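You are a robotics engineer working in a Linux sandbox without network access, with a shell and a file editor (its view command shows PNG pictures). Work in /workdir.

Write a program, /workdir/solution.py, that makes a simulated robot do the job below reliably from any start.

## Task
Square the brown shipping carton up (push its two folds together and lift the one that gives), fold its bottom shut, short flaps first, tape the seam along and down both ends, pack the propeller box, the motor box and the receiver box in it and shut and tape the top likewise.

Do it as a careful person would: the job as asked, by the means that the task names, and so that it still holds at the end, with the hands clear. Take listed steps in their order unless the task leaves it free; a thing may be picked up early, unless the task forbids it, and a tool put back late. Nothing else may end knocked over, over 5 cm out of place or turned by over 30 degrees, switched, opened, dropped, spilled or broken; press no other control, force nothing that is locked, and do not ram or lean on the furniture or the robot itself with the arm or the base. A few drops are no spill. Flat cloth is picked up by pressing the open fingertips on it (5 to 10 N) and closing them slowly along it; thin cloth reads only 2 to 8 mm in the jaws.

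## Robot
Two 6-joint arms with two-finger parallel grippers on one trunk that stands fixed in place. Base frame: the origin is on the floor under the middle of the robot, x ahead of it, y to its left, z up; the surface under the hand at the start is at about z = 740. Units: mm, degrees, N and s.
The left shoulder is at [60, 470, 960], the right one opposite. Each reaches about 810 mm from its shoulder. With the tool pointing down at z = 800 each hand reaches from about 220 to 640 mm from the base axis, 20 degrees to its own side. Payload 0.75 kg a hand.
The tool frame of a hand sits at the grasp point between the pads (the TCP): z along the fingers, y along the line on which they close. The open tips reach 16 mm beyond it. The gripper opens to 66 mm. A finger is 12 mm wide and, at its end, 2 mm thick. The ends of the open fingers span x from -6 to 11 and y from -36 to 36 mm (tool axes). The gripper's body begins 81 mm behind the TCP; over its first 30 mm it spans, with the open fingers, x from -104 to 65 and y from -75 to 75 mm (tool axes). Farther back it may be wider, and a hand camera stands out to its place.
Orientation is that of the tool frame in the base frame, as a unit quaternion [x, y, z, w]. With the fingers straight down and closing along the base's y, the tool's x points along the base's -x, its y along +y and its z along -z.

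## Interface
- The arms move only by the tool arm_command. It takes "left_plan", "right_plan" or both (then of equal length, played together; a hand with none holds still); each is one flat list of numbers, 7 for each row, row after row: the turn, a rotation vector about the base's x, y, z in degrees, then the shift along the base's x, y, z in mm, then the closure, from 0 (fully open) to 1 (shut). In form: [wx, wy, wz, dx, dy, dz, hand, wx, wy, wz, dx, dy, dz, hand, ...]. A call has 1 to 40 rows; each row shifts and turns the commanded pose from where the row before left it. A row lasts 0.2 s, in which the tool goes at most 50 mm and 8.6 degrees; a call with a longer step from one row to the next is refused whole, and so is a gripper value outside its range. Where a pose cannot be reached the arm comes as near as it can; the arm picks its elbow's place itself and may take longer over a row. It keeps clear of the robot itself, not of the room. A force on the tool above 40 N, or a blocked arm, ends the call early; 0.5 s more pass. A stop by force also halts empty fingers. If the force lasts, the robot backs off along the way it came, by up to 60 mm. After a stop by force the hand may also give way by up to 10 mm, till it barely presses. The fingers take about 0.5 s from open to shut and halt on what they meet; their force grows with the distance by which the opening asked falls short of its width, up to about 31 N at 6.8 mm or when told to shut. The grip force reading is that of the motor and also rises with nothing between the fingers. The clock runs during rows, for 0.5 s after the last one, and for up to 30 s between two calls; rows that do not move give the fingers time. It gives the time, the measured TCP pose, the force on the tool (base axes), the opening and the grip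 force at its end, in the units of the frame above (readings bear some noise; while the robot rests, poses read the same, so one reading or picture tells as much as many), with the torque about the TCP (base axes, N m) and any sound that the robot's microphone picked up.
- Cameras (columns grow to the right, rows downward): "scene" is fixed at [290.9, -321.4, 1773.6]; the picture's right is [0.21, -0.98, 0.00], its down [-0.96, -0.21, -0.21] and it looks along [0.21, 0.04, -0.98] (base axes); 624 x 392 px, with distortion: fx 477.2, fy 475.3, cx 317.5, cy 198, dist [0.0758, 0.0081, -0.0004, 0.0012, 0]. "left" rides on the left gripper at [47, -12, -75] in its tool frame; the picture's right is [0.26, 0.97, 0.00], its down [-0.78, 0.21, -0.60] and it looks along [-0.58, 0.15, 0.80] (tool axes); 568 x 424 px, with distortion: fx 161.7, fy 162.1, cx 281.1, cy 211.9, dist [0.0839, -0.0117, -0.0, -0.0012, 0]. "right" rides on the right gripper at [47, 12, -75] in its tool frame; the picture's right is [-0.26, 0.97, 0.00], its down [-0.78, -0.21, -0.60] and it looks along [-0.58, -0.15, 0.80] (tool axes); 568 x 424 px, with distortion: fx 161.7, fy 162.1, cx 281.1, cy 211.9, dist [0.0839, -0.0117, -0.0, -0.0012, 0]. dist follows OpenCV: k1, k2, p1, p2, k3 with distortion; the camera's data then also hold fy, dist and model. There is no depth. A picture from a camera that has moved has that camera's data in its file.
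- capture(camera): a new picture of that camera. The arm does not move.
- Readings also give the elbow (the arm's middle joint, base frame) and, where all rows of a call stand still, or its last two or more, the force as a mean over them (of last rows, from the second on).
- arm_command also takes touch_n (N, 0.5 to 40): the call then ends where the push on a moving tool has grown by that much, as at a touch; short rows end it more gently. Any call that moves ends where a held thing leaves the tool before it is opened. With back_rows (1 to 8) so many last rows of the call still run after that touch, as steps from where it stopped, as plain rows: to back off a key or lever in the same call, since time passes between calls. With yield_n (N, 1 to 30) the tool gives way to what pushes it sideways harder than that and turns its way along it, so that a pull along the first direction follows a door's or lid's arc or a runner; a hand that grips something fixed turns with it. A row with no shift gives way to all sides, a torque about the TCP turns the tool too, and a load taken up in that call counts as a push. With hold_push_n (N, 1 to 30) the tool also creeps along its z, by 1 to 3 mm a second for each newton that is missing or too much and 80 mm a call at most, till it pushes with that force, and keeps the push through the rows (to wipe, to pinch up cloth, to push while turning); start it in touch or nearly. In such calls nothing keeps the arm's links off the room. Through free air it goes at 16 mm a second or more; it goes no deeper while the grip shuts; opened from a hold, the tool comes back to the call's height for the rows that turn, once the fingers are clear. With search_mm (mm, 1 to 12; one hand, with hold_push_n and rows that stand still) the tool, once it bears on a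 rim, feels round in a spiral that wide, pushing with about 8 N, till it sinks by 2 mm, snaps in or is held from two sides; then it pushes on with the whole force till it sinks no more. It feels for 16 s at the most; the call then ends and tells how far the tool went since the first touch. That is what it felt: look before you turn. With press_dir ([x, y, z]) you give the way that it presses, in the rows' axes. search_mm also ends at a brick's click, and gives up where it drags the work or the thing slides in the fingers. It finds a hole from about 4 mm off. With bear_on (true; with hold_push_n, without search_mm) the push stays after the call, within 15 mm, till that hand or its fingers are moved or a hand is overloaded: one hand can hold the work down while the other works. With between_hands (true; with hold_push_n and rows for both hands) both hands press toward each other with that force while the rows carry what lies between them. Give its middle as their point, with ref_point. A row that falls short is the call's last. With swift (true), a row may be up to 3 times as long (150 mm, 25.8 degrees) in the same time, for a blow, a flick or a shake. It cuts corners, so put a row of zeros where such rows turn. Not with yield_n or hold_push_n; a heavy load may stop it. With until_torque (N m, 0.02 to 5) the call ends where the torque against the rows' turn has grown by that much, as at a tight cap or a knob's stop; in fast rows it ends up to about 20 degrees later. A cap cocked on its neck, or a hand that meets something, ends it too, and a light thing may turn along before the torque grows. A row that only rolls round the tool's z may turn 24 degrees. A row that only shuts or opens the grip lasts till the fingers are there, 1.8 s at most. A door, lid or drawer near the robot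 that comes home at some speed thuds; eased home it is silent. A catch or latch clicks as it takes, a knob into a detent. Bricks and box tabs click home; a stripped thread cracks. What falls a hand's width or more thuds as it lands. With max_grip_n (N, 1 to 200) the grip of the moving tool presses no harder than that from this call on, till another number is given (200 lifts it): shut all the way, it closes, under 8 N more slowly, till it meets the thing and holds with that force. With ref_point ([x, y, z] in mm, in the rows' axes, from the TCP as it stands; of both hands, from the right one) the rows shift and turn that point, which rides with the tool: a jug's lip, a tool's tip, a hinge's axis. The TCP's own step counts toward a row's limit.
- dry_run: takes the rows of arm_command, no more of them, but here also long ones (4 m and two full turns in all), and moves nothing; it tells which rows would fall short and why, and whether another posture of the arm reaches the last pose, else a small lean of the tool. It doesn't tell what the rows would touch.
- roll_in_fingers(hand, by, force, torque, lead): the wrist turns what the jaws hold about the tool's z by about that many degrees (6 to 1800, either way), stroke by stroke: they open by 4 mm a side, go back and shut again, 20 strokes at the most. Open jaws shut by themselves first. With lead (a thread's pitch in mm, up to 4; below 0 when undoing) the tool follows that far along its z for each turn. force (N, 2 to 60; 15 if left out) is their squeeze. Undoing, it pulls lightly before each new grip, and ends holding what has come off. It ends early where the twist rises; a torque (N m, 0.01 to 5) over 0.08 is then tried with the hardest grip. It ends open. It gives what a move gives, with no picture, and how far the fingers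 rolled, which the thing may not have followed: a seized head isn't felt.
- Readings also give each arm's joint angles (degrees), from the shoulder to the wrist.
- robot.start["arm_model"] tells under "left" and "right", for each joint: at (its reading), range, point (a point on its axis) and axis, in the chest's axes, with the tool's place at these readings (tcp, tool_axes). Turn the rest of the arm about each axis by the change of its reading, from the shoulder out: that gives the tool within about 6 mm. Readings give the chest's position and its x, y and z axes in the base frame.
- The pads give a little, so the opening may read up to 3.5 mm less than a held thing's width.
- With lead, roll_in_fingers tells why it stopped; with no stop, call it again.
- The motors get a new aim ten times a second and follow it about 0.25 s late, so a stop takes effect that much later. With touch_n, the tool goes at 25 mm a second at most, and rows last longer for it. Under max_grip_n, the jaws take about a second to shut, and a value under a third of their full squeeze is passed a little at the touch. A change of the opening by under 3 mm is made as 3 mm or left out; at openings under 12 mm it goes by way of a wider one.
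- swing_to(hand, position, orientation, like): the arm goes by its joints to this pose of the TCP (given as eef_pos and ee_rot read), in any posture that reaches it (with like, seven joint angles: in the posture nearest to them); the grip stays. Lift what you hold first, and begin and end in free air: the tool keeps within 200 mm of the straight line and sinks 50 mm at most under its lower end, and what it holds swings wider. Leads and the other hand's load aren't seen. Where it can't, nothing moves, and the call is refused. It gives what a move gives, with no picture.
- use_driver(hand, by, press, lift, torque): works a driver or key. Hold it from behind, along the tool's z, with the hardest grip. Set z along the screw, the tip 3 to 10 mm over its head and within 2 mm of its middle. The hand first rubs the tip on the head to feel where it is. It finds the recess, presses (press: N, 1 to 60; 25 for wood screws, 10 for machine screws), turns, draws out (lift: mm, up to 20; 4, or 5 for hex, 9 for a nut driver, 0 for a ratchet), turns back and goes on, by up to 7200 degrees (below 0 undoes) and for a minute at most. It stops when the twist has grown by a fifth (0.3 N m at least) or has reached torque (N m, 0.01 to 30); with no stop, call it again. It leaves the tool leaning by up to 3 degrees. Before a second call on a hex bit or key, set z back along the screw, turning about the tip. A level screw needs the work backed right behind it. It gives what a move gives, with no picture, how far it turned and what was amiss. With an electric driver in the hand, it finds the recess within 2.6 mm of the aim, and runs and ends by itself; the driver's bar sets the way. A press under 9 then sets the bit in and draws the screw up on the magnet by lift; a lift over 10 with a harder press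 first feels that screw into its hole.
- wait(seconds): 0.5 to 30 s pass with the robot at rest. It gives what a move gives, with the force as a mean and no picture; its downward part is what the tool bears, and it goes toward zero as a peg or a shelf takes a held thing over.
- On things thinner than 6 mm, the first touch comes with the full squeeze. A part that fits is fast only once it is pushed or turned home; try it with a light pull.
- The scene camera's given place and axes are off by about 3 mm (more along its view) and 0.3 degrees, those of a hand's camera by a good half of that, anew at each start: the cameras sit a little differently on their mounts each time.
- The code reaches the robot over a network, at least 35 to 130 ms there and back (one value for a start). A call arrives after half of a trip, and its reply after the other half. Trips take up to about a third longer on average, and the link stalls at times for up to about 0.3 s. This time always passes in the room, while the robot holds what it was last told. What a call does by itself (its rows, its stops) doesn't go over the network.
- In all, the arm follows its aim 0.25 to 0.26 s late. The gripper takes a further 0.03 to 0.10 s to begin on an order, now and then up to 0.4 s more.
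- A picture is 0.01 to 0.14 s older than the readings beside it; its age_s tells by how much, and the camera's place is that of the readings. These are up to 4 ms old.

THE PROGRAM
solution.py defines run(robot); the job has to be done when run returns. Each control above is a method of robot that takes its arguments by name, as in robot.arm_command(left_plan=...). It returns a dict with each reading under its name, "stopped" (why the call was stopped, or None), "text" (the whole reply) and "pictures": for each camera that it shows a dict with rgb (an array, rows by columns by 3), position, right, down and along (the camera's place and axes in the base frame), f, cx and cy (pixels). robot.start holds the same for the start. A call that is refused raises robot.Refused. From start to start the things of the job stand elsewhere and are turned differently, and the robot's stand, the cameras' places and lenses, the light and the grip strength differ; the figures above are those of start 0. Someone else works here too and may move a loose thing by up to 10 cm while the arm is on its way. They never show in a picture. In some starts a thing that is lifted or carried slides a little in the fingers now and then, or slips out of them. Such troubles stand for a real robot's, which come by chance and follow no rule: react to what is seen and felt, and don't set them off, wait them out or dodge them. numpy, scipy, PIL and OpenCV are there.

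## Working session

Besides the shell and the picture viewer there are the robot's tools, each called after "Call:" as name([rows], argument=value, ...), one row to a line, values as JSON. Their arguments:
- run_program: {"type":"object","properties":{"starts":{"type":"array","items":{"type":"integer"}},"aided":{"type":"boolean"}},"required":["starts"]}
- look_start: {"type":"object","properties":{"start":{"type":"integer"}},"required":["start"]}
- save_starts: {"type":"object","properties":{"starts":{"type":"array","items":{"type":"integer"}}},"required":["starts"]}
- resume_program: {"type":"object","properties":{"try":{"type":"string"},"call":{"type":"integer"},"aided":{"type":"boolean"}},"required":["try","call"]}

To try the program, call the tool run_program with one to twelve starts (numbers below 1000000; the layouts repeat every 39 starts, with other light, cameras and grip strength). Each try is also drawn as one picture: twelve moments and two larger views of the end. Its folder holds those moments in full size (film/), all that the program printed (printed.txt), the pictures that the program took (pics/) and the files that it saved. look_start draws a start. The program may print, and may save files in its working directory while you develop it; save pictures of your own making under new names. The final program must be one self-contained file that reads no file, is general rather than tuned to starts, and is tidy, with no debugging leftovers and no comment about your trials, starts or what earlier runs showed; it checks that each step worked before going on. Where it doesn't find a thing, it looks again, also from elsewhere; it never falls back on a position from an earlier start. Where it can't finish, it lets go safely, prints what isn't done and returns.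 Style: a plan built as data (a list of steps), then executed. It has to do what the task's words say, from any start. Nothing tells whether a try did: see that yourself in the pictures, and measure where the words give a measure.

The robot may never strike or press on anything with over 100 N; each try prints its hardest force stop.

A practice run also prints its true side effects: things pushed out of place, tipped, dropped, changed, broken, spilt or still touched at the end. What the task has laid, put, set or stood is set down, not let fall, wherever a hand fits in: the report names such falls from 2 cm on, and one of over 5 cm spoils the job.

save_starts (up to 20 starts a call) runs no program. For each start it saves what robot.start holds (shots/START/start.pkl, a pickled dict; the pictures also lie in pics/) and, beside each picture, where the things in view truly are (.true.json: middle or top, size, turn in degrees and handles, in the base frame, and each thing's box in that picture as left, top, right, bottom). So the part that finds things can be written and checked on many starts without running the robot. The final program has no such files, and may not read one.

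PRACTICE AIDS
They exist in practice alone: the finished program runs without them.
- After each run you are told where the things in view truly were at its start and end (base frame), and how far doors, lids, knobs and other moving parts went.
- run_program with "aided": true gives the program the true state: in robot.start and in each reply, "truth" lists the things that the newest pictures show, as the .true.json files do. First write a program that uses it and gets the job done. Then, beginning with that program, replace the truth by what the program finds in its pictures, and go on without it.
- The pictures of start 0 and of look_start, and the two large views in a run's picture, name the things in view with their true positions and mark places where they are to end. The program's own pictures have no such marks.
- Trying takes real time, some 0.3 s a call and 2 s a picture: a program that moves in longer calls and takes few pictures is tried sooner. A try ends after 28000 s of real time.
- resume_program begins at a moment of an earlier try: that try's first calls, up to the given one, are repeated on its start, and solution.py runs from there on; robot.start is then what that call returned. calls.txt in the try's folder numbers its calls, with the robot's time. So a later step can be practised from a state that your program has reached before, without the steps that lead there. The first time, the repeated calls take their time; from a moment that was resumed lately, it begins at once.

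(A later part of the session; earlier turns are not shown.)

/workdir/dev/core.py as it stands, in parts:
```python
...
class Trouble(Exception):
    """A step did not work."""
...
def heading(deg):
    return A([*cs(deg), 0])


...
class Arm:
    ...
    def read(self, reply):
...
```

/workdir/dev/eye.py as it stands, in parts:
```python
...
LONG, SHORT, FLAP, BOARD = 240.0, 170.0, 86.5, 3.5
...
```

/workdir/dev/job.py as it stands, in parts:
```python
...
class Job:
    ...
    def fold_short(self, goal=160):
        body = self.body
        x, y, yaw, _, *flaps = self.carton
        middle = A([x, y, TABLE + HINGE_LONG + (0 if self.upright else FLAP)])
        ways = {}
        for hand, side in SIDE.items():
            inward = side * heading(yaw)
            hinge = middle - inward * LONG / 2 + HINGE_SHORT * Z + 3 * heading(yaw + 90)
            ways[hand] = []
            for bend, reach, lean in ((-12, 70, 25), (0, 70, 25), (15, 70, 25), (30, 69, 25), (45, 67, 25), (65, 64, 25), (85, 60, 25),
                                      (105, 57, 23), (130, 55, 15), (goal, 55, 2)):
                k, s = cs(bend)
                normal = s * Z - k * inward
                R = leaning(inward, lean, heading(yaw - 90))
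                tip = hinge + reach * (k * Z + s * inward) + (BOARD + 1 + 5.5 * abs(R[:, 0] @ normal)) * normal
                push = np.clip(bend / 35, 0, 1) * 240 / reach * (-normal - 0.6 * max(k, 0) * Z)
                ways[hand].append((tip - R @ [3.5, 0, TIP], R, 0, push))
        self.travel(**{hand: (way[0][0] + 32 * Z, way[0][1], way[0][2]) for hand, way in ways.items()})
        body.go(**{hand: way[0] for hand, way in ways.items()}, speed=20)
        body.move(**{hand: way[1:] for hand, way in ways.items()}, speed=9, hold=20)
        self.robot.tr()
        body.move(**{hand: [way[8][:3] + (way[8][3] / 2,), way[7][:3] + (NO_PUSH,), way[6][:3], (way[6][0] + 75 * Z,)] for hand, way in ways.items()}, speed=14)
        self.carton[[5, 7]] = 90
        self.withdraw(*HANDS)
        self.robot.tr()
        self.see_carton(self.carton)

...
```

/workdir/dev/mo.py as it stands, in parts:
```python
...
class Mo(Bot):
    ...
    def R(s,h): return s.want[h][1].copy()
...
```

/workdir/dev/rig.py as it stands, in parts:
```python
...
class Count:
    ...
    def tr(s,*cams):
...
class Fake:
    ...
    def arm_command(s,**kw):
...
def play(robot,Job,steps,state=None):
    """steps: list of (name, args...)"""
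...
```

View /workdir/v/a.png

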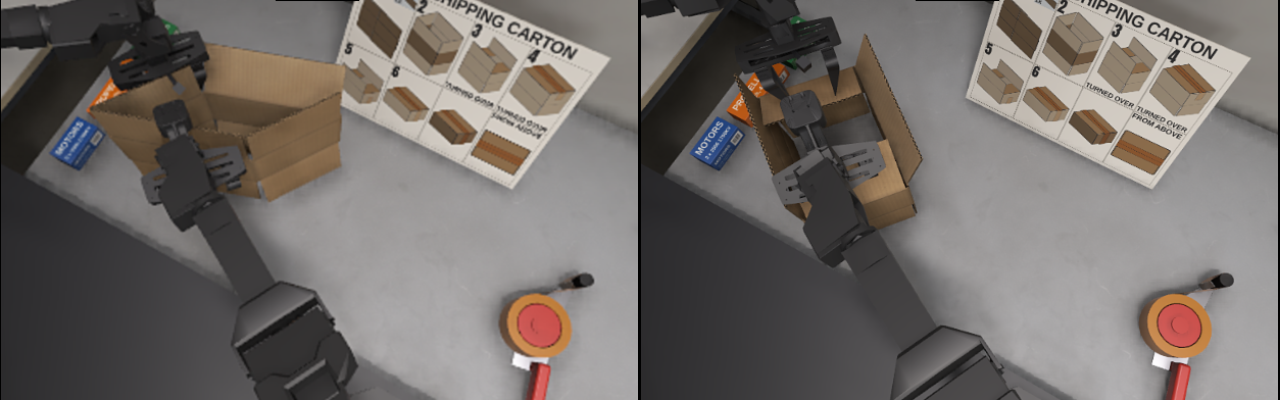

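```bash
cd /workdir; cat > solution.py <<'E'
import sys; sys.path.insert(0,'/workdir/dev')
from tp import *
def run(robot):
    play(robot,Job,['fold_short'],'070_start14/125.pkl')
E
tail -3 runs/070_start19/printed.txt runs/070_start0/printed.txt
```

```text
tail: option used in invalid context -- 3
```

Call:
resume_program(try="070_start14", call=125)

```text
start 14: the program ran to its end; ended at 246 s after 13 calls; force stops 0; side effects: none; picture: runs/072_start14/film.png
truly, at the start (base frame, mm): propeller box middle [340.0, 45.0, 757.0], turned -94.0 degrees; brown shipping carton inside top [366.0, -201.0, 828.0], turned -105.0 degrees; motor box middle [250.0, 88.0, 760.0], turned 174.0 degrees; receiver box middle [457.0, 116.0, 755.0], turned 125.0 degrees; brown shipping carton back top flap middle [454.0, -401.0, 752.0], turned to 0.0 degrees (shut 90.0, open 0.0); brown shipping carton back wall middle [363.0, -376.0, 752.0], turned to 178.0 degrees (shut 90.0, open 0.0); brown shipping carton front top flap middle [499.0, -238.0, 742.0], turned to 0.0 degrees (shut 90.0, open 0.0); brown shipping carton left top flap middle [505.0, -203.0, 749.0], turned to 0.0 degrees (shut 90.0, open 0.0); brown shipping carton left wall middle [418.0, -179.0, 749.0], turned to 2.0 degrees (shut 90.0, open 0.0); leaflet middle [714.0, -290.0, 873.0], turned -90.0 degrees; brown shipping carton back bottom flap middle [273.0, -352.0, 752.0], turned to 0.0 degrees (shut 90.0, open 0.0); brown shipping carton front bottom flap middle [318.0, -188.0, 742.0], turned to 0.0 degrees (shut 90.0, open 0.0); brown shipping carton left bottom flap middle [331.0, -155.0, 749.0], turned to 0.0 degrees (shut 90.0, open 0.0); red tape gun middle [354.0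, -646.0, 769.0], turned 10.0 degrees
truly, at the end (base frame, mm): brown shipping carton middle [317.0, -36.0, 876.0], turned -69.0 degrees; propeller box middle [416.0, 292.0, 757.0], turned 0.0 degrees; brown shipping carton inside top [398.0, -5.0, 921.0], turned -69.0 degrees; motor box middle [283.0, 295.0, 760.0], turned 0.0 degrees; receiver box middle [549.0, 293.0, 755.0], turned -180.0 degrees; brown shipping carton right bottom flap middle [445.0, -169.0, 966.0], turned to 1.0 degrees (shut 90.0, open 0.0); red tape gun middle [354.0, -646.0, 769.0], turned 10.0 degrees; brown shipping carton right wall middle [445.0, -170.0, 876.0], turned to 54.3 degrees (shut 90.0, open 0.0); brown shipping carton left bottom flap middle [358.0, 56.0, 966.0], turned to 0.9 degrees (shut 90.0, open 0.0); brown shipping carton front bottom flap middle [318.0, -36.0, 970.0], turned to 1.3 degrees (shut 90.0, open 0.0); brown shipping carton right top flap middle [444.0, -171.0, 786.0], turned to -1.4 degrees (shut 90.0, open 0.0); brown shipping carton left wall middle [358.0, 57.0, 876.0], turned to 54.3 degrees (shut 90.0, open 0.0)
truly, parts that move: brown shipping carton back top flap turns from 90 (shut) to 0 (open) degrees: 0 at the start, 0 to 16.3 on the way, 4.6 at the end; brown shipping carton back wall turns from 90 (shut) to 0 (open) degrees: 178 at the start, 91.5 to 178 on the way, 130.6 at the end; brown shipping carton front top flap turns from 90 (shut) to 0 (open) degrees: 0 at the start, -2.9 to 1.1 on the way, -1 at the end; brown shipping carton left top flap turns from 90 (shut) to 0 (open) degrees: 0 at the start, -1.1 to 0.6 on the way, 0.6 at the end; brown shipping carton left wall turns from 90 (shut) to 0 (open) degrees: 2 at the start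, 2 to 88.5 on the way, 54.3 at the end; brown shipping carton back bottom flap turns from 90 (shut) to 0 (open) degrees: 0 at the start, -35.2 to 0 on the way, -29.4 at the end; brown shipping carton front bottom flap turns from 90 (shut) to 0 (open) degrees: 0 at the start, 0 to 1.4 on the way, 1.3 at the end; brown shipping carton left bottom flap turns from 90 (shut) to 0 (open) degrees: 0 at the start, -2.6 to 0.9 on the way, 0.9 at the end
```

```bash
cd /workdir; dev/L grep -v route
```

```text
/workdir/runs/072_start14
== fold_short
[126 218s]  L p[449 144 1030] e[-3 -2 -5] r[1 0 0] F[-12 7 -5] w66
[127 221s]  R p[254 -84 1034] e[-3 0 -5] r[-1 0 0] F[-3 -8 -2] w66
[128 222s]  L p[453 147 998] e[2 1 -5] r[0 1 0] F[15 -9 4] w66 R p[256 -84 1004] e[0 0 -2] r[0 0 0] F[-1 2 4] w66
[129 223s]  L p[453 147 1000] e[2 1 -4] r[0 0 0] F[16 -10 3] w66
[130 224s]  L p[451 147 1001] e[0 1 -3] r[0 0 0] F[3 -2 -2] w66 R p[257 -85 1003] e[0 -1 -3] r[-1 0 0] F[-1 0 -6] w66
[132 235s]  L p[429 105 917] e[15 2 26] r[-2 -3 1] F[-2 1 21] w66 R p[297 -31 908] e[3 8 16] r[2 -1 0] F[-2 -5 14] w66
    truth 
[134 238s]  L p[401 85 1024] e[4 2 1] r[0 0 0] F[-8 6 -4] w66 R p[309 -19 1024] e[-1 1 -3] r[0 0 0] F[0 0 -6] w66
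[135 242s]  L p[239 439 1058] e[-1 -1 8] r[-1 -1 0] F[3 0 4] w66
[136 246s]  R p[240 -441 1055] e[0 -1 5] r[0 -1 0] F[5 1 3] w66
    truth 
   carton [ 331.3   32.2 -130.6   85.8   -0.4   90.   -21.7   90. ] 0.07
   saved 138
```

```bash
cd /workdir; ls runs/072_start14/film; python3 -c "
import cv2,numpy as np,glob
f=sorted(glob.glob('runs/072_start14/film/*'))[3:9]
I=[cv2.resize(cv2.imread(x)[0:280,20:380],None,fx=1.3,fy=1.3) for x in f]; cv2.imwrite('v/a.png',np.vstack([np.hstack(I[:3]),np.hstack(I[3:])]))"
```

```text
00_210s.png
01_221s.png
02_221s.png
03_233s.png
04_233s.png
05_235s.png
06_235s.png
07_246s.png
08_246s.png
09_246s.png
10_246s.png
11_246s.png
```

View /workdir/v/a.png

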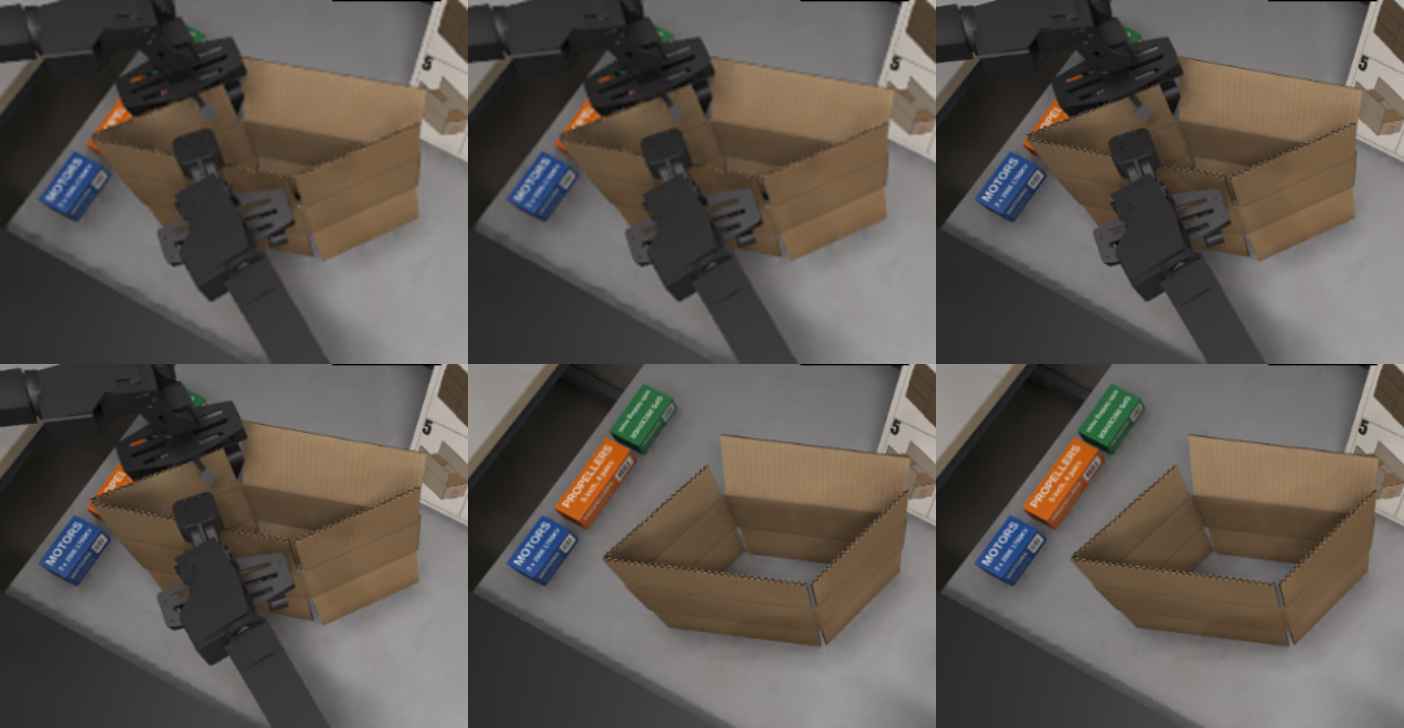

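```bash
cd /workdir; cat > solution.py <<'E'
import sys; sys.path.insert(0,'/workdir/dev')
from tp import *
def probe(j):
    mv=j.body.move
    def move(**k):
        if k.get('hold')==20:
            rows=j.body.rows({h:k[h] for h in HANDS},9,False); print(len(rows['left']))
            for h in HANDS: print(h,A(rows[h][:10])[:,:6].round(1))
            for a,b in ((0,6),(6,8),(8,10),(10,12)):
                r=j.robot.arm_command(**{h+'_plan':[float(v) for row in rows[h][a:b] for v in row] for h in HANDS})
                print(b,r['time_s'],r['left_eef_pos'],r['right_eef_pos']); j.robot.tr('scene','left','right')
            raise Trouble('enough')
        mv(**k)
    j.body.move=move; j.fold_short()
def run(robot):
    play(robot,Job,[(probe,)],'070_start14/125.pkl')
E
```

```text
(no output)
```

Call:
resume_program(try="070_start14", call=125, aided=true)

```text
start 14: the program ran to its end; ended at 231 s after 21 calls; force stops 0; side effects: spares carton left bottom is still touched; spares carton right bottom is still touched; picture: runs/073_start14/film.png
truly, at the start (base frame, mm): propeller box middle [340.0, 45.0, 757.0], turned -94.0 degrees; brown shipping carton inside top [366.0, -201.0, 828.0], turned -105.0 degrees; motor box middle [250.0, 88.0, 760.0], turned 174.0 degrees; receiver box middle [457.0, 116.0, 755.0], turned 125.0 degrees; brown shipping carton back top flap middle [454.0, -401.0, 752.0], turned to 0.0 degrees (shut 90.0, open 0.0); brown shipping carton back wall middle [363.0, -376.0, 752.0], turned to 178.0 degrees (shut 90.0, open 0.0); brown shipping carton front top flap middle [499.0, -238.0, 742.0], turned to 0.0 degrees (shut 90.0, open 0.0); brown shipping carton left top flap middle [505.0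, -203.0, 749.0], turned to 0.0 degrees (shut 90.0, open 0.0); brown shipping carton left wall middle [418.0, -179.0, 749.0], turned to 2.0 degrees (shut 90.0, open 0.0); leaflet middle [714.0, -290.0, 873.0], turned -90.0 degrees; brown shipping carton back bottom flap middle [273.0, -352.0, 752.0], turned to 0.0 degrees (shut 90.0, open 0.0); brown shipping carton front bottom flap middle [318.0, -188.0, 742.0], turned to 0.0 degrees (shut 90.0, open 0.0); brown shipping carton left bottom flap middle [331.0, -155.0, 749.0], turned to 0.0 degrees (shut 90.0, open 0.0); red tape gun middle [354.0, -646.0, 769.0], turned 10.0 degrees
truly, at the end (base frame, mm): brown shipping carton middle [287.0, 90.0, 876.0], turned -128.0 degrees; propeller box middle [416.0, 292.0, 757.0], turned 0.0 degrees; brown shipping carton inside top [356.0, 37.0, 921.0], turned -128.0 degrees; motor box middle [283.0, 295.0, 760.0], turned 0.0 degrees; receiver box middle [549.0, 293.0, 755.0], turned -180.0 degrees; brown shipping carton left bottom flap middle [408.0, 106.0, 952.0], turned to 48.4 degrees (shut 90.0, open 0.0); brown shipping carton right bottom flap middle [301.0, -36.0, 950.0], turned to 52.1 degrees (shut 90.0, open 0.0); brown shipping carton left wall middle [428.0, 131.0, 876.0], turned to 87.5 degrees (shut 90.0, open 0.0); brown shipping carton right wall middle [279.0, -62.0, 876.0], turned to 87.5 degrees (shut 90.0, open 0.0); brown shipping carton front bottom flap middle [288.0, 90.0, 970.0], turned to 0.2 degrees (shut 90.0, open 0.0); brown shipping carton back bottom flap middle [434.0, -32.0, 967.0], turned to -22.8 degrees (shut 90.0, open 0.0); brown shipping carton back wall middle [420.0, -22.0, 876.0], turned to 92.5 degrees (shut 90.0, open 0.0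); brown shipping carton left top flap middle [429.0, 131.0, 787.0], turned to -1.1 degrees (shut 90.0, open 0.0); brown shipping carton right top flap middle [280.0, -62.0, 787.0], turned to 0.9 degrees (shut 90.0, open 0.0); brown shipping carton front top flap middle [288.0, 90.0, 783.0], turned to 1.0 degrees (shut 90.0, open 0.0); brown shipping carton back top flap middle [420.0, -21.0, 783.0], turned to 0.7 degrees (shut 90.0, open 0.0)
truly, parts that move: brown shipping carton back top flap turns from 90 (shut) to 0 (open) degrees: 0 at the start, 0 to 0.7 on the way, 0.7 at the end; brown shipping carton back wall turns from 90 (shut) to 0 (open) degrees: 178 at the start, 91.5 to 178 on the way, 92.5 at the end; brown shipping carton front top flap turns from 90 (shut) to 0 (open) degrees: 0 at the start, 0 to 1.1 on the way, 1 at the end; brown shipping carton left top flap turns from 90 (shut) to 0 (open) degrees: 0 at the start, -1.1 to 0 on the way, -1.1 at the end; brown shipping carton left wall turns from 90 (shut) to 0 (open) degrees: 2 at the start, 2 to 88.5 on the way, 87.5 at the end; brown shipping carton back bottom flap turns from 90 (shut) to 0 (open) degrees: 0 at the start, -22.8 to 0 on the way, -22.8 at the end; brown shipping carton front bottom flap turns from 90 (shut) to 0 (open) degrees: 0 at the start, 0 to 0.2 on the way, 0.2 at the end; brown shipping carton left bottom flap turns from 90 (shut) to 0 (open) degrees: 0 at the start, -1.3 to 48.4 on the way, 48.4 at the end
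```

```bash
cd /workdir; dev/L grep -v route | sed -n 7,38p; ls runs/073_start14/pics | grep png | tr '\n' ' '
```

```text
[130 224s]  L p[452 147 1006] e[1 0 2] r[0 0 0] F[8 -4 -1] w66 R p[256 -85 1005] e[0 -1 -2] r[0 0 0] F[-2 -4 -4] w66
27
left [[ 0.3  0.5  0.4 -6.3 -6.  -3. ]
 [-0.1  0.2 -0.  -5.2 -5.7  0.7]
 [-0.   0.1 -0.2 -5.5 -6.3 -0.5]
 [-0.   0.1 -0.2 -5.5 -6.3 -0.5]
 [-0.   0.1 -0.2 -5.5 -6.3 -0.5]
 [ 0.   0.1 -0.2 -5.  -5.7 -2.9]
 [ 0.   0.1 -0.2 -5.1 -5.6 -2.9]
 [ 0.   0.1 -0.2 -5.1 -5.6 -2.9]
 [ 0.1 -0.  -0.  -3.  -3.5 -4.5]
 [ 0.1 -0.  -0.  -3.1 -3.5 -4.5]]
right [[-0.5  0.5  0.2  4.3  7.3 -3.1]
 [ 0.2 -0.2  0.1  4.9  5.9  2.7]
 [-0.  -0.  -0.   4.6  4.7 -0.4]
 [-0.  -0.  -0.   4.6  4.7 -0.4]
 [-0.  -0.  -0.   4.6  4.7 -0.5]
 [ 0.1 -0.1 -0.   4.6  5.1 -2.5]
 [ 0.1 -0.  -0.   4.5  4.9 -2.7]
 [-0.  -0.  -0.   4.4  4.6 -2.8]
 [-0.1  0.  -0.   3.3  3.7 -4.5]
 [-0.1  0.  -0.   3.3  3.6 -4.5]]
6 226.1 [435.5, 121.1, 999.7] [278.2, -48.4, 1006.3]
    truth [288.0, 90.0, 876.0] -128.0 90 BBF=-23 LBF=14 RBF=18 BW=92 LW=88 RW=88
8 227.5 [427.0, 111.8, 995.9] [285.7, -38.9, 1000.6]
    truth [287.0, 90.0, 877.0] -128.0 90 BBF=-23 LBF=24 RBF=29 BW=92 LW=88 RW=88
10 228.9 [419.1, 102.5, 988.7] [293.5, -30.1, 993.0]
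    truth [287.0, 90.0, 876.0] -128.0 90 BBF=-23 LBF=37 RBF=40 BW=92 LW=88 RW=88
12 230.2 [411.5, 93.8, 979.0] [300.3, -23.0, 983.3]
    truth [287.0, 90.0, 876.0] -128.0 90 BBF=-23 LBF=48 RBF=52 BW=92 LW=88 RW=88
Traceback (most recent call last):
  File "/workdir/dev/rig.py", line 94, in play
161_scene.png 162_left.png 163_right.png 165_scene.png 166_left.png 167_right.png 169_scene.png 170_left.png 171_right.png 173_scene.png 174_left.png 175_right.png 
```

```bash
cd /workdir; cat > solution.py <<'E'
import sys; sys.path.insert(0,'/workdir/dev')
from tp import *
def probe(j):
    mv=j.body.move
    def move(**k):
        if k.get('hold')==20:
            rows=j.body.rows({h:k[h] for h in HANDS},9,False)
            for a,b in ((0,10),(10,27)):
                r=j.robot.arm_command(**{h+'_plan':[float(v) for row in rows[h][a:b] for v in row] for h in HANDS})
                print(b,r['time_s'],r['left_eef_pos'],r['right_eef_pos']); j.robot.tr('scene','left','right')
            raise Trouble('enough')
        mv(**k)
    j.body.move=move; j.fold_short()
def run(robot):
    play(robot,Job,[(probe,)],'070_start14/125.pkl')
E
```

```text
(no output)
```

Call:
resume_program(try="070_start14", call=125, aided=true)

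```text
start 14: the program ran to its end; ended at 232 s after 13 calls; force stops 0; side effects: spares carton left bottom is still touched; spares carton back bottom is still touched; spares carton front bottom is still touched; picture: runs/074_start14/film.png
truly, at the start (base frame, mm): propeller box middle [340.0, 45.0, 757.0], turned -94.0 degrees; brown shipping carton inside top [366.0, -201.0, 828.0], turned -105.0 degrees; motor box middle [250.0, 88.0, 760.0], turned 174.0 degrees; receiver box middle [457.0, 116.0, 755.0], turned 125.0 degrees; brown shipping carton back top flap middle [454.0, -401.0, 752.0], turned to 0.0 degrees (shut 90.0, open 0.0); brown shipping carton back wall middle [363.0, -376.0, 752.0], turned to 178.0 degrees (shut 90.0, open 0.0); brown shipping carton front top flap middle [499.0, -238.0, 742.0], turned to 0.0 degrees (shut 90.0, open 0.0); brown shipping carton left top flap middle [505.0, -203.0, 749.0], turned to 0.0 degrees (shut 90.0, open 0.0); brown shipping carton left wall middle [418.0, -179.0, 749.0], turned to 2.0 degrees (shut 90.0, open 0.0); leaflet middle [714.0, -290.0, 873.0], turned -90.0 degrees; brown shipping carton back bottom flap middle [273.0, -352.0, 752.0], turned to 0.0 degrees (shut 90.0, open 0.0); brown shipping carton front bottom flap middle [318.0, -188.0, 742.0], turned to 0.0 degrees (shut 90.0, open 0.0); brown shipping carton left bottom flap middle [331.0, -155.0, 749.0], turned to 0.0 degrees (shut 90.0, open 0.0); red tape gun middle [354.0, -646.0, 769.0], turned 10.0 degrees
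truly, at the end (base frame, mm): brown shipping carton middle [334.0, 40.0, 876.0], turned -71.0 degrees; propeller box middle [416.0, 292.0, 757.0], turned 0.0 degrees; brown shipping carton inside top [417.0, 69.0, 918.0], turned -71.0 degrees; motor box middle [283.0, 295.0, 760.0], turned 0.0 degrees; receiver box middle [549.0, 293.0, 755.0], turned -180.0 degrees; brown shipping carton left bottom flap middle [371.0, 109.0, 964.0], turned to 1.6 degrees (shut 90.0, open 0.0); brown shipping carton left wall middle [369.0, 109.0, 874.0], turned to 37.9 degrees (shut 90.0, open 0.0); brown shipping carton front bottom flap middle [338.0, 41.0, 970.0], turned to 0.3 degrees (shut 90.0, open 0.0); brown shipping carton front top flap middle [329.0, 38.0, 783.0], turned to -1.2 degrees (shut 90.0, open 0.0); brown shipping carton left top flap middle [365.0, 107.0, 784.0], turned to 0.8 degrees (shut 90.0, open 0.0); brown shipping carton back bottom flap middle [506.0, -42.0, 957.0], turned to -34.7 degrees (shut 90.0, open 0.0); brown shipping carton back wall middle [480.0, -52.0, 872.0], turned to 142.1 degrees (shut 90.0, open 0.0); brown shipping carton right wall middle [445.0, -121.0, 874.0], turned to 37.9 degrees (shut 90.0, open 0.0); brown shipping carton right bottom flap middle [449.0, -119.0, 964.0], turned to 1.2 degrees (shut 90.0, open 0.0); brown shipping carton right top flap middle [437.0, -129.0, 786.0], turned to -11.3 degrees (shut 90.0, open 0.0); brown shipping carton back top flap middle [465.0, -57.0, 781.0], turned to 16.7 degrees (shut 90.0, open 0.0)
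truly, parts that move: brown shipping carton back top flap turns from 90 (shut) to 0 (open) degrees: 0 at the start, 0 to 16.7 on the way, 16.7 at the end; brown shipping carton back wall turns from 90 (shut) to 0 (open) degrees: 178 at the start, 91.5 to 178 on the way, 142.1 at the end; brown shipping carton front top flap turns from 90 (shut) to 0 (open) degrees: 0 at the start, -1.2 to 1.1 on the way, -1.2 at the end; brown shipping carton left top flap turns from 90 (shut) to 0 (open) degrees: 0 at the start, -1.1 to 0.8 on the way, 0.8 at the end; brown shipping carton left wall turns from 90 (shut) to 0 (open) degrees: 2 at the start, 2 to 88.5 on the way, 37.9 at the end; brown shipping carton back bottom flap turns from 90 (shut) to 0 (open) degrees: 0 at the start, -34.7 to 0 on the way, -34.7 at the end; brown shipping carton front bottom flap turns from 90 (shut) to 0 (open) degrees: 0 at the start, -1.4 to 0.4 on the way, 0.3 at the end; brown shipping carton left bottom flap turns from 90 (shut) to 0 (open) degrees: 0 at the start, -1.3 to 3.6 on the way, 1.6 at the end
```

```bash
cd /workdir; dev/L grep -v route | sed -n 7,11p
```

```text
[130 224s]  L p[452 146 1004] e[1 0 1] r[0 0 0] F[4 -2 -3] w66 R p[256 -85 1003] e[-1 -1 -3] r[-1 0 0] F[-1 1 -5] w66
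10 227.1 [412.2, 96.5, 984.7] [296.3, -32.9, 992.6]
    truth [309.0, 67.0, 876.0] -80.0 90 BBF=-27 LBF=4 RBF=3 BW=141 LW=39 RW=39
27 231.5 [434.0, 108.1, 919.1] [291.1, -24.0, 908.7]
    truth [334.0, 40.0, 876.0] -71.0 92 BBF=-35 LBF=2 BTF=17 RTF=-11 BW=142 LW=38 RW=38
```

```bash
cd /workdir; python3 - <<'E'
p='/workdir/dev/job.py'; s=open(p).read()
s=s.replace('''                tip = hinge + reach * (k * Z + s * inward) + (BOARD + 1 + 5.5 * abs(R[:, 0] @ normal)) * normal
''','''                tip = hinge + reach * (k * Z + s * inward) + (BOARD + 1 + 5.5 * abs(R[:, 0] @ normal)) * normal
                tip += side * np.interp(bend, (0, 30, 65, 105), (-4, 6, 6, 0)) * heading(yaw + 90) * (not self.upright)
''')
open(p,'w').write(s)
E
cat > solution.py <<'E'
import sys; sys.path.insert(0,'/workdir/dev')
from tp import *
def probe(j):
    mv=j.body.move
    def move(**k):
        if k.get('hold')==20:
            rows=j.body.rows({h:k[h] for h in HANDS},9,False)
            for a,b in ((0,10),(10,27)):
                r=j.robot.arm_command(**{h+'_plan':[float(v) for row in rows[h][a:b] for v in row] for h in HANDS})
                print(b,r['time_s'],r['left_eef_pos'],r['right_eef_pos']); j.robot.tr('scene','left','right')
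            raise Trouble('enough')
        mv(**k)
    j.body.move=move; j.fold_short()
def run(robot):
    play(robot,Job,[(probe,)],'070_start14/125.pkl')
E
```

```text
(no output)
```

Call:
resume_program(try="070_start14", call=125, aided=true)

```text
start 14: the program ran to its end; ended at 231 s after 13 calls; force stops 0; side effects: spares carton left bottom is still touched; spares carton front bottom is still touched; picture: runs/075_start14/film.png
truly, at the start (base frame, mm): propeller box middle [340.0, 45.0, 757.0], turned -94.0 degrees; brown shipping carton inside top [366.0, -201.0, 828.0], turned -105.0 degrees; motor box middle [250.0, 88.0, 760.0], turned 174.0 degrees; receiver box middle [457.0, 116.0, 755.0], turned 125.0 degrees; brown shipping carton back top flap middle [454.0, -401.0, 752.0], turned to 0.0 degrees (shut 90.0, open 0.0); brown shipping carton back wall middle [363.0, -376.0, 752.0], turned to 178.0 degrees (shut 90.0, open 0.0); brown shipping carton front top flap middle [499.0, -238.0, 742.0], turned to 0.0 degrees (shut 90.0, open 0.0); brown shipping carton left top flap middle [505.0, -203.0, 749.0], turned to 0.0 degrees (shut 90.0, open 0.0); brown shipping carton left wall middle [418.0, -179.0, 749.0], turned to 2.0 degrees (shut 90.0, open 0.0); leaflet middle [714.0, -290.0, 873.0], turned -90.0 degrees; brown shipping carton back bottom flap middle [273.0, -352.0, 752.0], turned to 0.0 degrees (shut 90.0, open 0.0); brown shipping carton front bottom flap middle [318.0, -188.0, 742.0], turned to 0.0 degrees (shut 90.0, open 0.0); brown shipping carton left bottom flap middle [331.0, -155.0, 749.0], turned to 0.0 degrees (shut 90.0, open 0.0); red tape gun middle [354.0, -646.0, 769.0], turned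 10.0 degrees
truly, at the end (base frame, mm): brown shipping carton middle [335.0, 39.0, 881.0], turned -72.0 degrees; propeller box middle [416.0, 292.0, 757.0], turned 0.0 degrees; brown shipping carton inside top [421.0, 66.0, 918.0], turned -72.0 degrees; motor box middle [283.0, 295.0, 760.0], turned 0.0 degrees; receiver box middle [549.0, 293.0, 755.0], turned -180.0 degrees; brown shipping carton left bottom flap middle [378.0, 107.0, 966.0], turned to 1.7 degrees (shut 90.0, open 0.0); brown shipping carton left wall middle [371.0, 106.0, 876.0], turned to 36.9 degrees (shut 90.0, open 0.0); brown shipping carton front bottom flap middle [343.0, 42.0, 974.0], turned to 0.1 degrees (shut 90.0, open 0.0); brown shipping carton front top flap middle [327.0, 36.0, 787.0], turned to -1.1 degrees (shut 90.0, open 0.0); brown shipping carton left top flap middle [364.0, 104.0, 786.0], turned to 0.4 degrees (shut 90.0, open 0.0); brown shipping carton right wall middle [441.0, -126.0, 876.0], turned to 36.9 degrees (shut 90.0, open 0.0); brown shipping carton back bottom flap middle [504.0, -50.0, 958.0], turned to -30.0 degrees (shut 90.0, open 0.0); brown shipping carton back wall middle [477.0, -59.0, 872.0], turned to 143.1 degrees (shut 90.0, open 0.0); brown shipping carton right bottom flap middle [449.0, -123.0, 966.0], turned to 1.2 degrees (shut 90.0, open 0.0); brown shipping carton right top flap middle [429.0, -134.0, 788.0], turned to -10.0 degrees (shut 90.0, open 0.0); brown shipping carton back top flap middle [459.0, -65.0, 781.0], turned to 14.9 degrees (shut 90.0, open 0.0)
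truly, parts that move: brown shipping carton back top flap turns from 90 (shut) to 0 (open) degrees: 0 at the start, 0 to 14.9 on the way, 14.9 at the end; brown shipping carton back wall turns from 90 (shut) to 0 (open) degrees: 178 at the start, 91.5 to 178 on the way, 143.1 at the end; brown shipping carton front top flap turns from 90 (shut) to 0 (open) degrees: 0 at the start, -1.1 to 1.1 on the way, -1.1 at the end; brown shipping carton left top flap turns from 90 (shut) to 0 (open) degrees: 0 at the start, -1.1 to 0.4 on the way, 0.4 at the end; brown shipping carton left wall turns from 90 (shut) to 0 (open) degrees: 2 at the start, 2 to 88.5 on the way, 36.9 at the end; brown shipping carton back bottom flap turns from 90 (shut) to 0 (open) degrees: 0 at the start, -30 to 0 on the way, -30 at the end; brown shipping carton front bottom flap turns from 90 (shut) to 0 (open) degrees: 0 at the start, -1.4 to 0.2 on the way, 0.1 at the end; brown shipping carton left bottom flap turns from 90 (shut) to 0 (open) degrees: 0 at the start, -1.3 to 3.7 on the way, 1.7 at the end
```

```bash
cd /workdir; dev/L grep -v route | sed -n 7,11p
```

```text
[130 224s]  L p[448 150 1002] e[0 1 -1] r[0 0 0] F[9 -5 -1] w66 R p[259 -87 1006] e[0 0 -1] r[0 0 0] F[1 3 -4] w66
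10 226.8 [417.0, 92.1, 991.1] [292.7, -30.0, 990.8]
    truth [310.0, 71.0, 876.0] -83.0 90 BBF=-28 LBF=4 RBF=4 BW=142 LW=38 RW=38
27 231.1 [437.8, 109.4, 920.5] [295.2, -23.6, 912.4]
    truth [335.0, 39.0, 881.0] -72.0 95 BBF=-30 LBF=2 BTF=15 RTF=-10 BW=143 LW=37 RW=37
```

```bash
cd /workdir; ls; ls dev; wc -l dev/core.py dev/eye.py dev/job.py dev/rig.py; cat dev/core.py
```

```text
dev
pics
runs
shots
solution.py
start0
v
L
V
__pycache__
core.py
crop.py
eye.py
fric.py
geo.py
gun.py
job.py
job_066.py
job_067.py
job_069.py
lay.py
lib.py
mo.py
mont.py
ortho.py
plan.py
rig.py
tp.py
  266 dev/core.py
  512 dev/eye.py
  776 dev/job.py
  110 dev/rig.py
 1664 total
import math

import cv2
import numpy as np
from scipy.optimize import least_squares
from scipy.spatial.transform import Rotation

A = np.array
X, Y, Z = np.eye(3)
norm = np.linalg.norm
TABLE = 740.0
HANDS = ("left", "right")


class Trouble(Exception):
    """A step did not work."""


# ---------------------------------------------------------------- geometry

def unit(v):
    return A(v, float) / norm(v)


def level(v):
    return unit(v * A([1, 1, 0]))


def cs(deg):
    return math.cos(math.radians(deg)), math.sin(math.radians(deg))


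def wrap(deg, period=360):
    return (deg + period / 2) % period - period / 2


def turn(vector):
    return Rotation.from_rotvec(np.radians(vector)).as_matrix()


def rotvec(R):
    return np.degrees(Rotation.from_matrix(R).as_rotvec())


def heading(deg):
    return A([*cs(deg), 0])


def bearing(v):
    return math.degrees(math.atan2(v[1], v[0]))


def at(p, z):
    return A([p[0], p[1], z], float)


def tool(z, y):
    """Tool axes with the fingers along z, closing as nearly as possible along y."""
    z = unit(z)
    y = unit(y - z * (y @ z))
    return np.column_stack([np.cross(y, z), y, z])


def lowest(R, width=66):
    """How far the fingertips reach below the grasp point."""
    return -min(R[2] @ [x, y * (width / 2 + 3), 16] for x in (-3, 10) for y in (-1, 1))


def leaning(toward, lean, y):
    """Tool axes that point down, the tips swung by lean toward a level direction."""
    k, s = cs(lean)
    return tool(s * toward - k * Z, y)


# ---------------------------------------------------------------- arms

SHOULDER = {"left": A([60, 470, 960.0]), "right": A([60, -470, 960.0])}
UPPER_ARM, FOREARM, HAND, TIP, SPAN = A([59.5, 0, 300]), 300.0, 199.8, 16.0, 66.0
LIMITS = A([[-175, -104, 2, -175, -105, -175], [175, 70, 178, 175, 126, 175]])
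FRICTION = A([0.12, 0.58, 0.47, 0.22, 0.25, 0.18])
SAG = A([0, 0.7, 0.5, 0, 0, 0])
COMPLIANCE = A([0.8, 0.22, 0.26, 1.2, 0.4, 1.2])
NO_PUSH = np.zeros(3)


def forward(hand, q):
    upper = turn(Z * q[0]) @ turn(Y * q[1])
    fore = upper @ turn(Y * q[2])
    R = fore @ turn(Z * q[3]) @ turn(Y * q[4]) @ turn(Z * q[5])
    return SHOULDER[hand] + upper @ UPPER_ARM + FOREARM * fore[:, 2] + HAND * R[:, 2], R


def inverse(hand, p, R, near=None):
    """Joint angles for a pose (wrist bent down, or nearest to near); None if out of reach."""
    w = p - HAND * R[:, 2] - SHOULDER[hand]
    d, up = norm(w), norm(UPPER_ARM)
    if not 100 < d < up + FOREARM - 1:
        return None
    crank = math.atan2(UPPER_ARM[0], UPPER_ARM[2])
    pitch = math.atan2(norm(w[:2]), w[2]) - math.acos((up ** 2 + d * d - FOREARM ** 2) / (2 * up * d))
    elbow = math.pi - math.acos((up ** 2 + FOREARM ** 2 - d * d) / (2 * up * FOREARM))
    arm = np.degrees([math.atan2(w[1], w[0]), pitch - crank, elbow + crank])
    M = (turn(Z * arm[0]) @ turn(Y * (arm[1] + arm[2]))).T @ R
    wrist = np.degrees([math.atan2(M[1, 2], M[0, 2]), math.acos(np.clip(M[2, 2], -1, 1)),
                        math.atan2(M[2, 1], -M[2, 0])])
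    flipped = wrap(wrist * [1, -1, 1] + [180, 0, 180])
    if near is not None and abs(wrap(flipped - near[3:])).sum() < abs(wrap(wrist - near[3:])).sum():
        wrist = flipped
    return np.r_[arm, wrist]


def give(hand, q, forces):
    """By how many degrees the joints give when the hand exerts forces, each at a point in tool axes."""
    forces = [(point, force) for point, force in forces if force.any()]
    if not forces:
        return np.zeros(6)
    poses = [forward(hand, q + step) for step in np.eye(7, 6)]
    work = A([sum((p + R @ point) @ force for point, force in forces) for p, R in poses])
    return COMPLIANCE * (work[:6] - work[6]) / math.radians(1000)


def ease(hand, p, R):
    """Degrees by which a pose keeps clear of the joint limits and of a straight wrist."""
    q = inverse(hand, p, R)
    if q is None:
        return -99
    return min(*(q - LIMITS[0]), *(LIMITS[1] - q), q[2] - 40, 168 - q[2], q[4] - 8, 160 - abs(q[3]))


class Arm:
    """One arm: its readings, and the rows that lead it to a pose despite sag and joint friction."""
    push, point, weight, bent = NO_PUSH, NO_PUSH, (NO_PUSH, NO_PUSH), np.zeros(6)

    def __init__(self, hand, reply):
        self.hand, self.offset = hand, np.zeros(6)
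        self.read(reply)
        self.sag, self.side, self.grip, self.push = SAG.copy(), np.zeros(6), 0.0, NO_PUSH
        self.command = forward(hand, self.q - SAG)
        self.aim, self.goal = self.q, (self.p, self.R)

    def read(self, reply):
        hand = self.hand
        self.width, self.force = reply[hand + "_width"], A(reply[hand + "_wrist_force"])
        joints = A(reply[hand + "_joint angles"])[[0, 1, 3, 4, 5, 6]]
        if hand == "left":
            joints = joints * [-1, 1, 1, -1, 1, -1]
        q = inverse(hand, A(reply[hand + "_eef_pos"]), Rotation.from_quat(reply[hand + "_ee_rot"]).as_matrix(), joints)
        self.q = (joints if q is None else q) + self.offset
        self.p, self.R = forward(hand, self.q)

    def correct(self, by):
        """Take into account that the joints truly stand by this much beyond their readings."""
        self.offset, self.q, self.aim = self.offset + by, self.q + by, self.aim + by
        self.goal = self.p, self.R = forward(self.hand, self.q)

    def solve(self, p, R, near):
        q = inverse(self.hand, p, R, near)
        if q is None or (q < LIMITS[0]).any() or (q > LIMITS[1]).any():
            raise Trouble(f"the {self.hand} hand cannot reach {p.round()}")
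        return q

    def line(self, q0, p, R, steps):
        """Joint angles along the straight way from q0 to a pose."""
        p0, R0 = forward(self.hand, q0)
        way = [q0]
        for t in np.arange(1, steps + 1) / steps:
            way.append(self.solve(p0 + t * (p - p0), turn(t * rotvec(R @ R0.T)) @ R0, way[-1]))
            if abs(way[-1] - way[-2]).max() > 60:
                raise Trouble(f"the {self.hand} wrist would whip round near {p.round()}")
        return way[1:]

    def row(self, q, grip, push):
        bent = give(self.hand, q, [(self.point, push), self.weight])
        loaded = q + bent
        self.side = np.clip(self.side + (loaded - self.aim - self.bent) / 0.08, -1, 1)
        self.aim, self.bent, self.grip, self.push = q, bent, grip, push
        (p0, R0), (p, R) = self.command, forward(self.hand, loaded - self.offset - self.sag + FRICTION * self.side)
        step = np.r_[rotvec(R @ R0.T), p - p0]
        step /= max(1, norm(step[:3]) / 8.5, norm(step[3:]) / 49)
        self.command = p0 + step[3:], turn(step[:3]) @ R0
        return [*step, grip]

    def learn(self):
        """After a move through free air: take what is left of the error for sag."""
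        gain = 0.5 if norm(self.p - self.goal[0]) < 6 else 0.85
        self.sag = np.clip(self.sag + gain * wrap(self.q - self.aim) * (abs(self.side) > 0.9), SAG - 1.5, SAG + 1.5)
        if abs(self.q[4]) < 15:
            self.sag[[3, 5]] = 0
        self.aim = self.q

    def halt(self):
        self.command, self.goal = forward(self.hand, self.q - self.offset), (self.p, self.R)
        self.aim, self.side, self.bent, self.push = self.q, np.zeros(6), np.zeros(6), NO_PUSH


class Body:
    """Both arms. A waypoint is (position, axes, closure, force to exert); None keeps what the one before had."""

    def __init__(self, robot):
        self.robot = robot
        self.arms = {hand: Arm(hand, robot.start) for hand in HANDS}

    def __getitem__(self, hand):
        return self.arms[hand]

    def rows(self, plans, speed, by_joints):
        count = max(map(len, plans.values()))
        state = {hand: (self[hand].aim, *self[hand].goal, self[hand].grip, self[hand].push) for hand in plans}
        ways = {hand: [] for hand in plans}
        for i in range(count):
            targets, steps = {}, 1
            for hand, plan in plans.items():
                q0, *old = state[hand]
                new = (*plan[min(i, len(plan) - 1)], None, None, None)
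                p, R, grip, push = targets[hand] = [o if n is None else n for o, n in zip(old, new)]
                poses = [forward(hand, q0), (p, R)]
                steps = max(steps, math.ceil(norm(push - old[3]) / 5))
                if by_joints:
                    poses = [forward(hand, q) for q in np.linspace(q0, self[hand].solve(p, R, None), 9)]
                for (p0, R0), (p1, R1) in zip(poses, poses[1:]):
                    need = max(norm(p1 - p0) / speed, norm(rotvec(R1 @ R0.T)) / min(6.5, 1.5 + speed / 4))
                    steps = max(steps, math.ceil(need * (len(poses) - 1) - 1e-3))
            for hand, (p, R, grip, push) in targets.items():
                arm, (q0, *_, push0) = self[hand], state[hand]
                way = np.linspace(q0, arm.solve(p, R, None), steps + 1)[1:] if by_joints else arm.line(q0, p, R, steps)
                ways[hand] += [(q, grip, f) for q, f in zip(way, np.linspace(push0, push, steps + 1)[1:])]
                state[hand] = way[-1], p, R, grip, push
        for hand in plans:
            self[hand].goal = state[hand][1:3]
        return {hand: [self[hand].row(*step) for step in way] for hand, way in ways.items()}

    def move(self, speed=36, hold=0, by_joints=False, free=False, **plans):
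        """Play waypoints at speed mm a row."""
        rows = self.rows({h: p if isinstance(p, list) else [p] for h, p in plans.items()}, speed, by_joints)
        for hand in rows:
            rows[hand] += [[0] * 6 + [self[hand].grip]] * hold
        self.heard = ""
        for first in range(0, len(rows[hand]), 40):
            reply = self.robot.arm_command(
                **{h + "_plan": [float(v) for row in r[first:first + 40] for v in row] for h, r in rows.items()})
            self.heard += str(reply.get("heard") or "")
            if reply["stopped"]:
                break
        for hand, arm in self.arms.items():
            arm.read(reply)
            if reply["stopped"]:
                arm.halt()
            elif hand in rows and free:
                arm.learn()
        self.log(reply, plans)
        if reply["stopped"]:
            raise Trouble(reply["stopped"])

    def log(self, reply, plans): pass

    def go(self, within=2.5, **how):
        """Move through free air and make up for what is left of the error."""
        self.move(free=True, **how)
        for _ in range(2):
            off = {h: (None,) for h in HANDS if h in how and norm(self[h].p - self[h].goal[0]) > within}
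            if off:
                self.move(speed=3, free=True, **off)

    def shift(self, hand, by, grip=None, push=None):
        """The waypoint that lies by a step from the hand's last one."""
        return self[hand].goal[0] + by, None, grip, push
```

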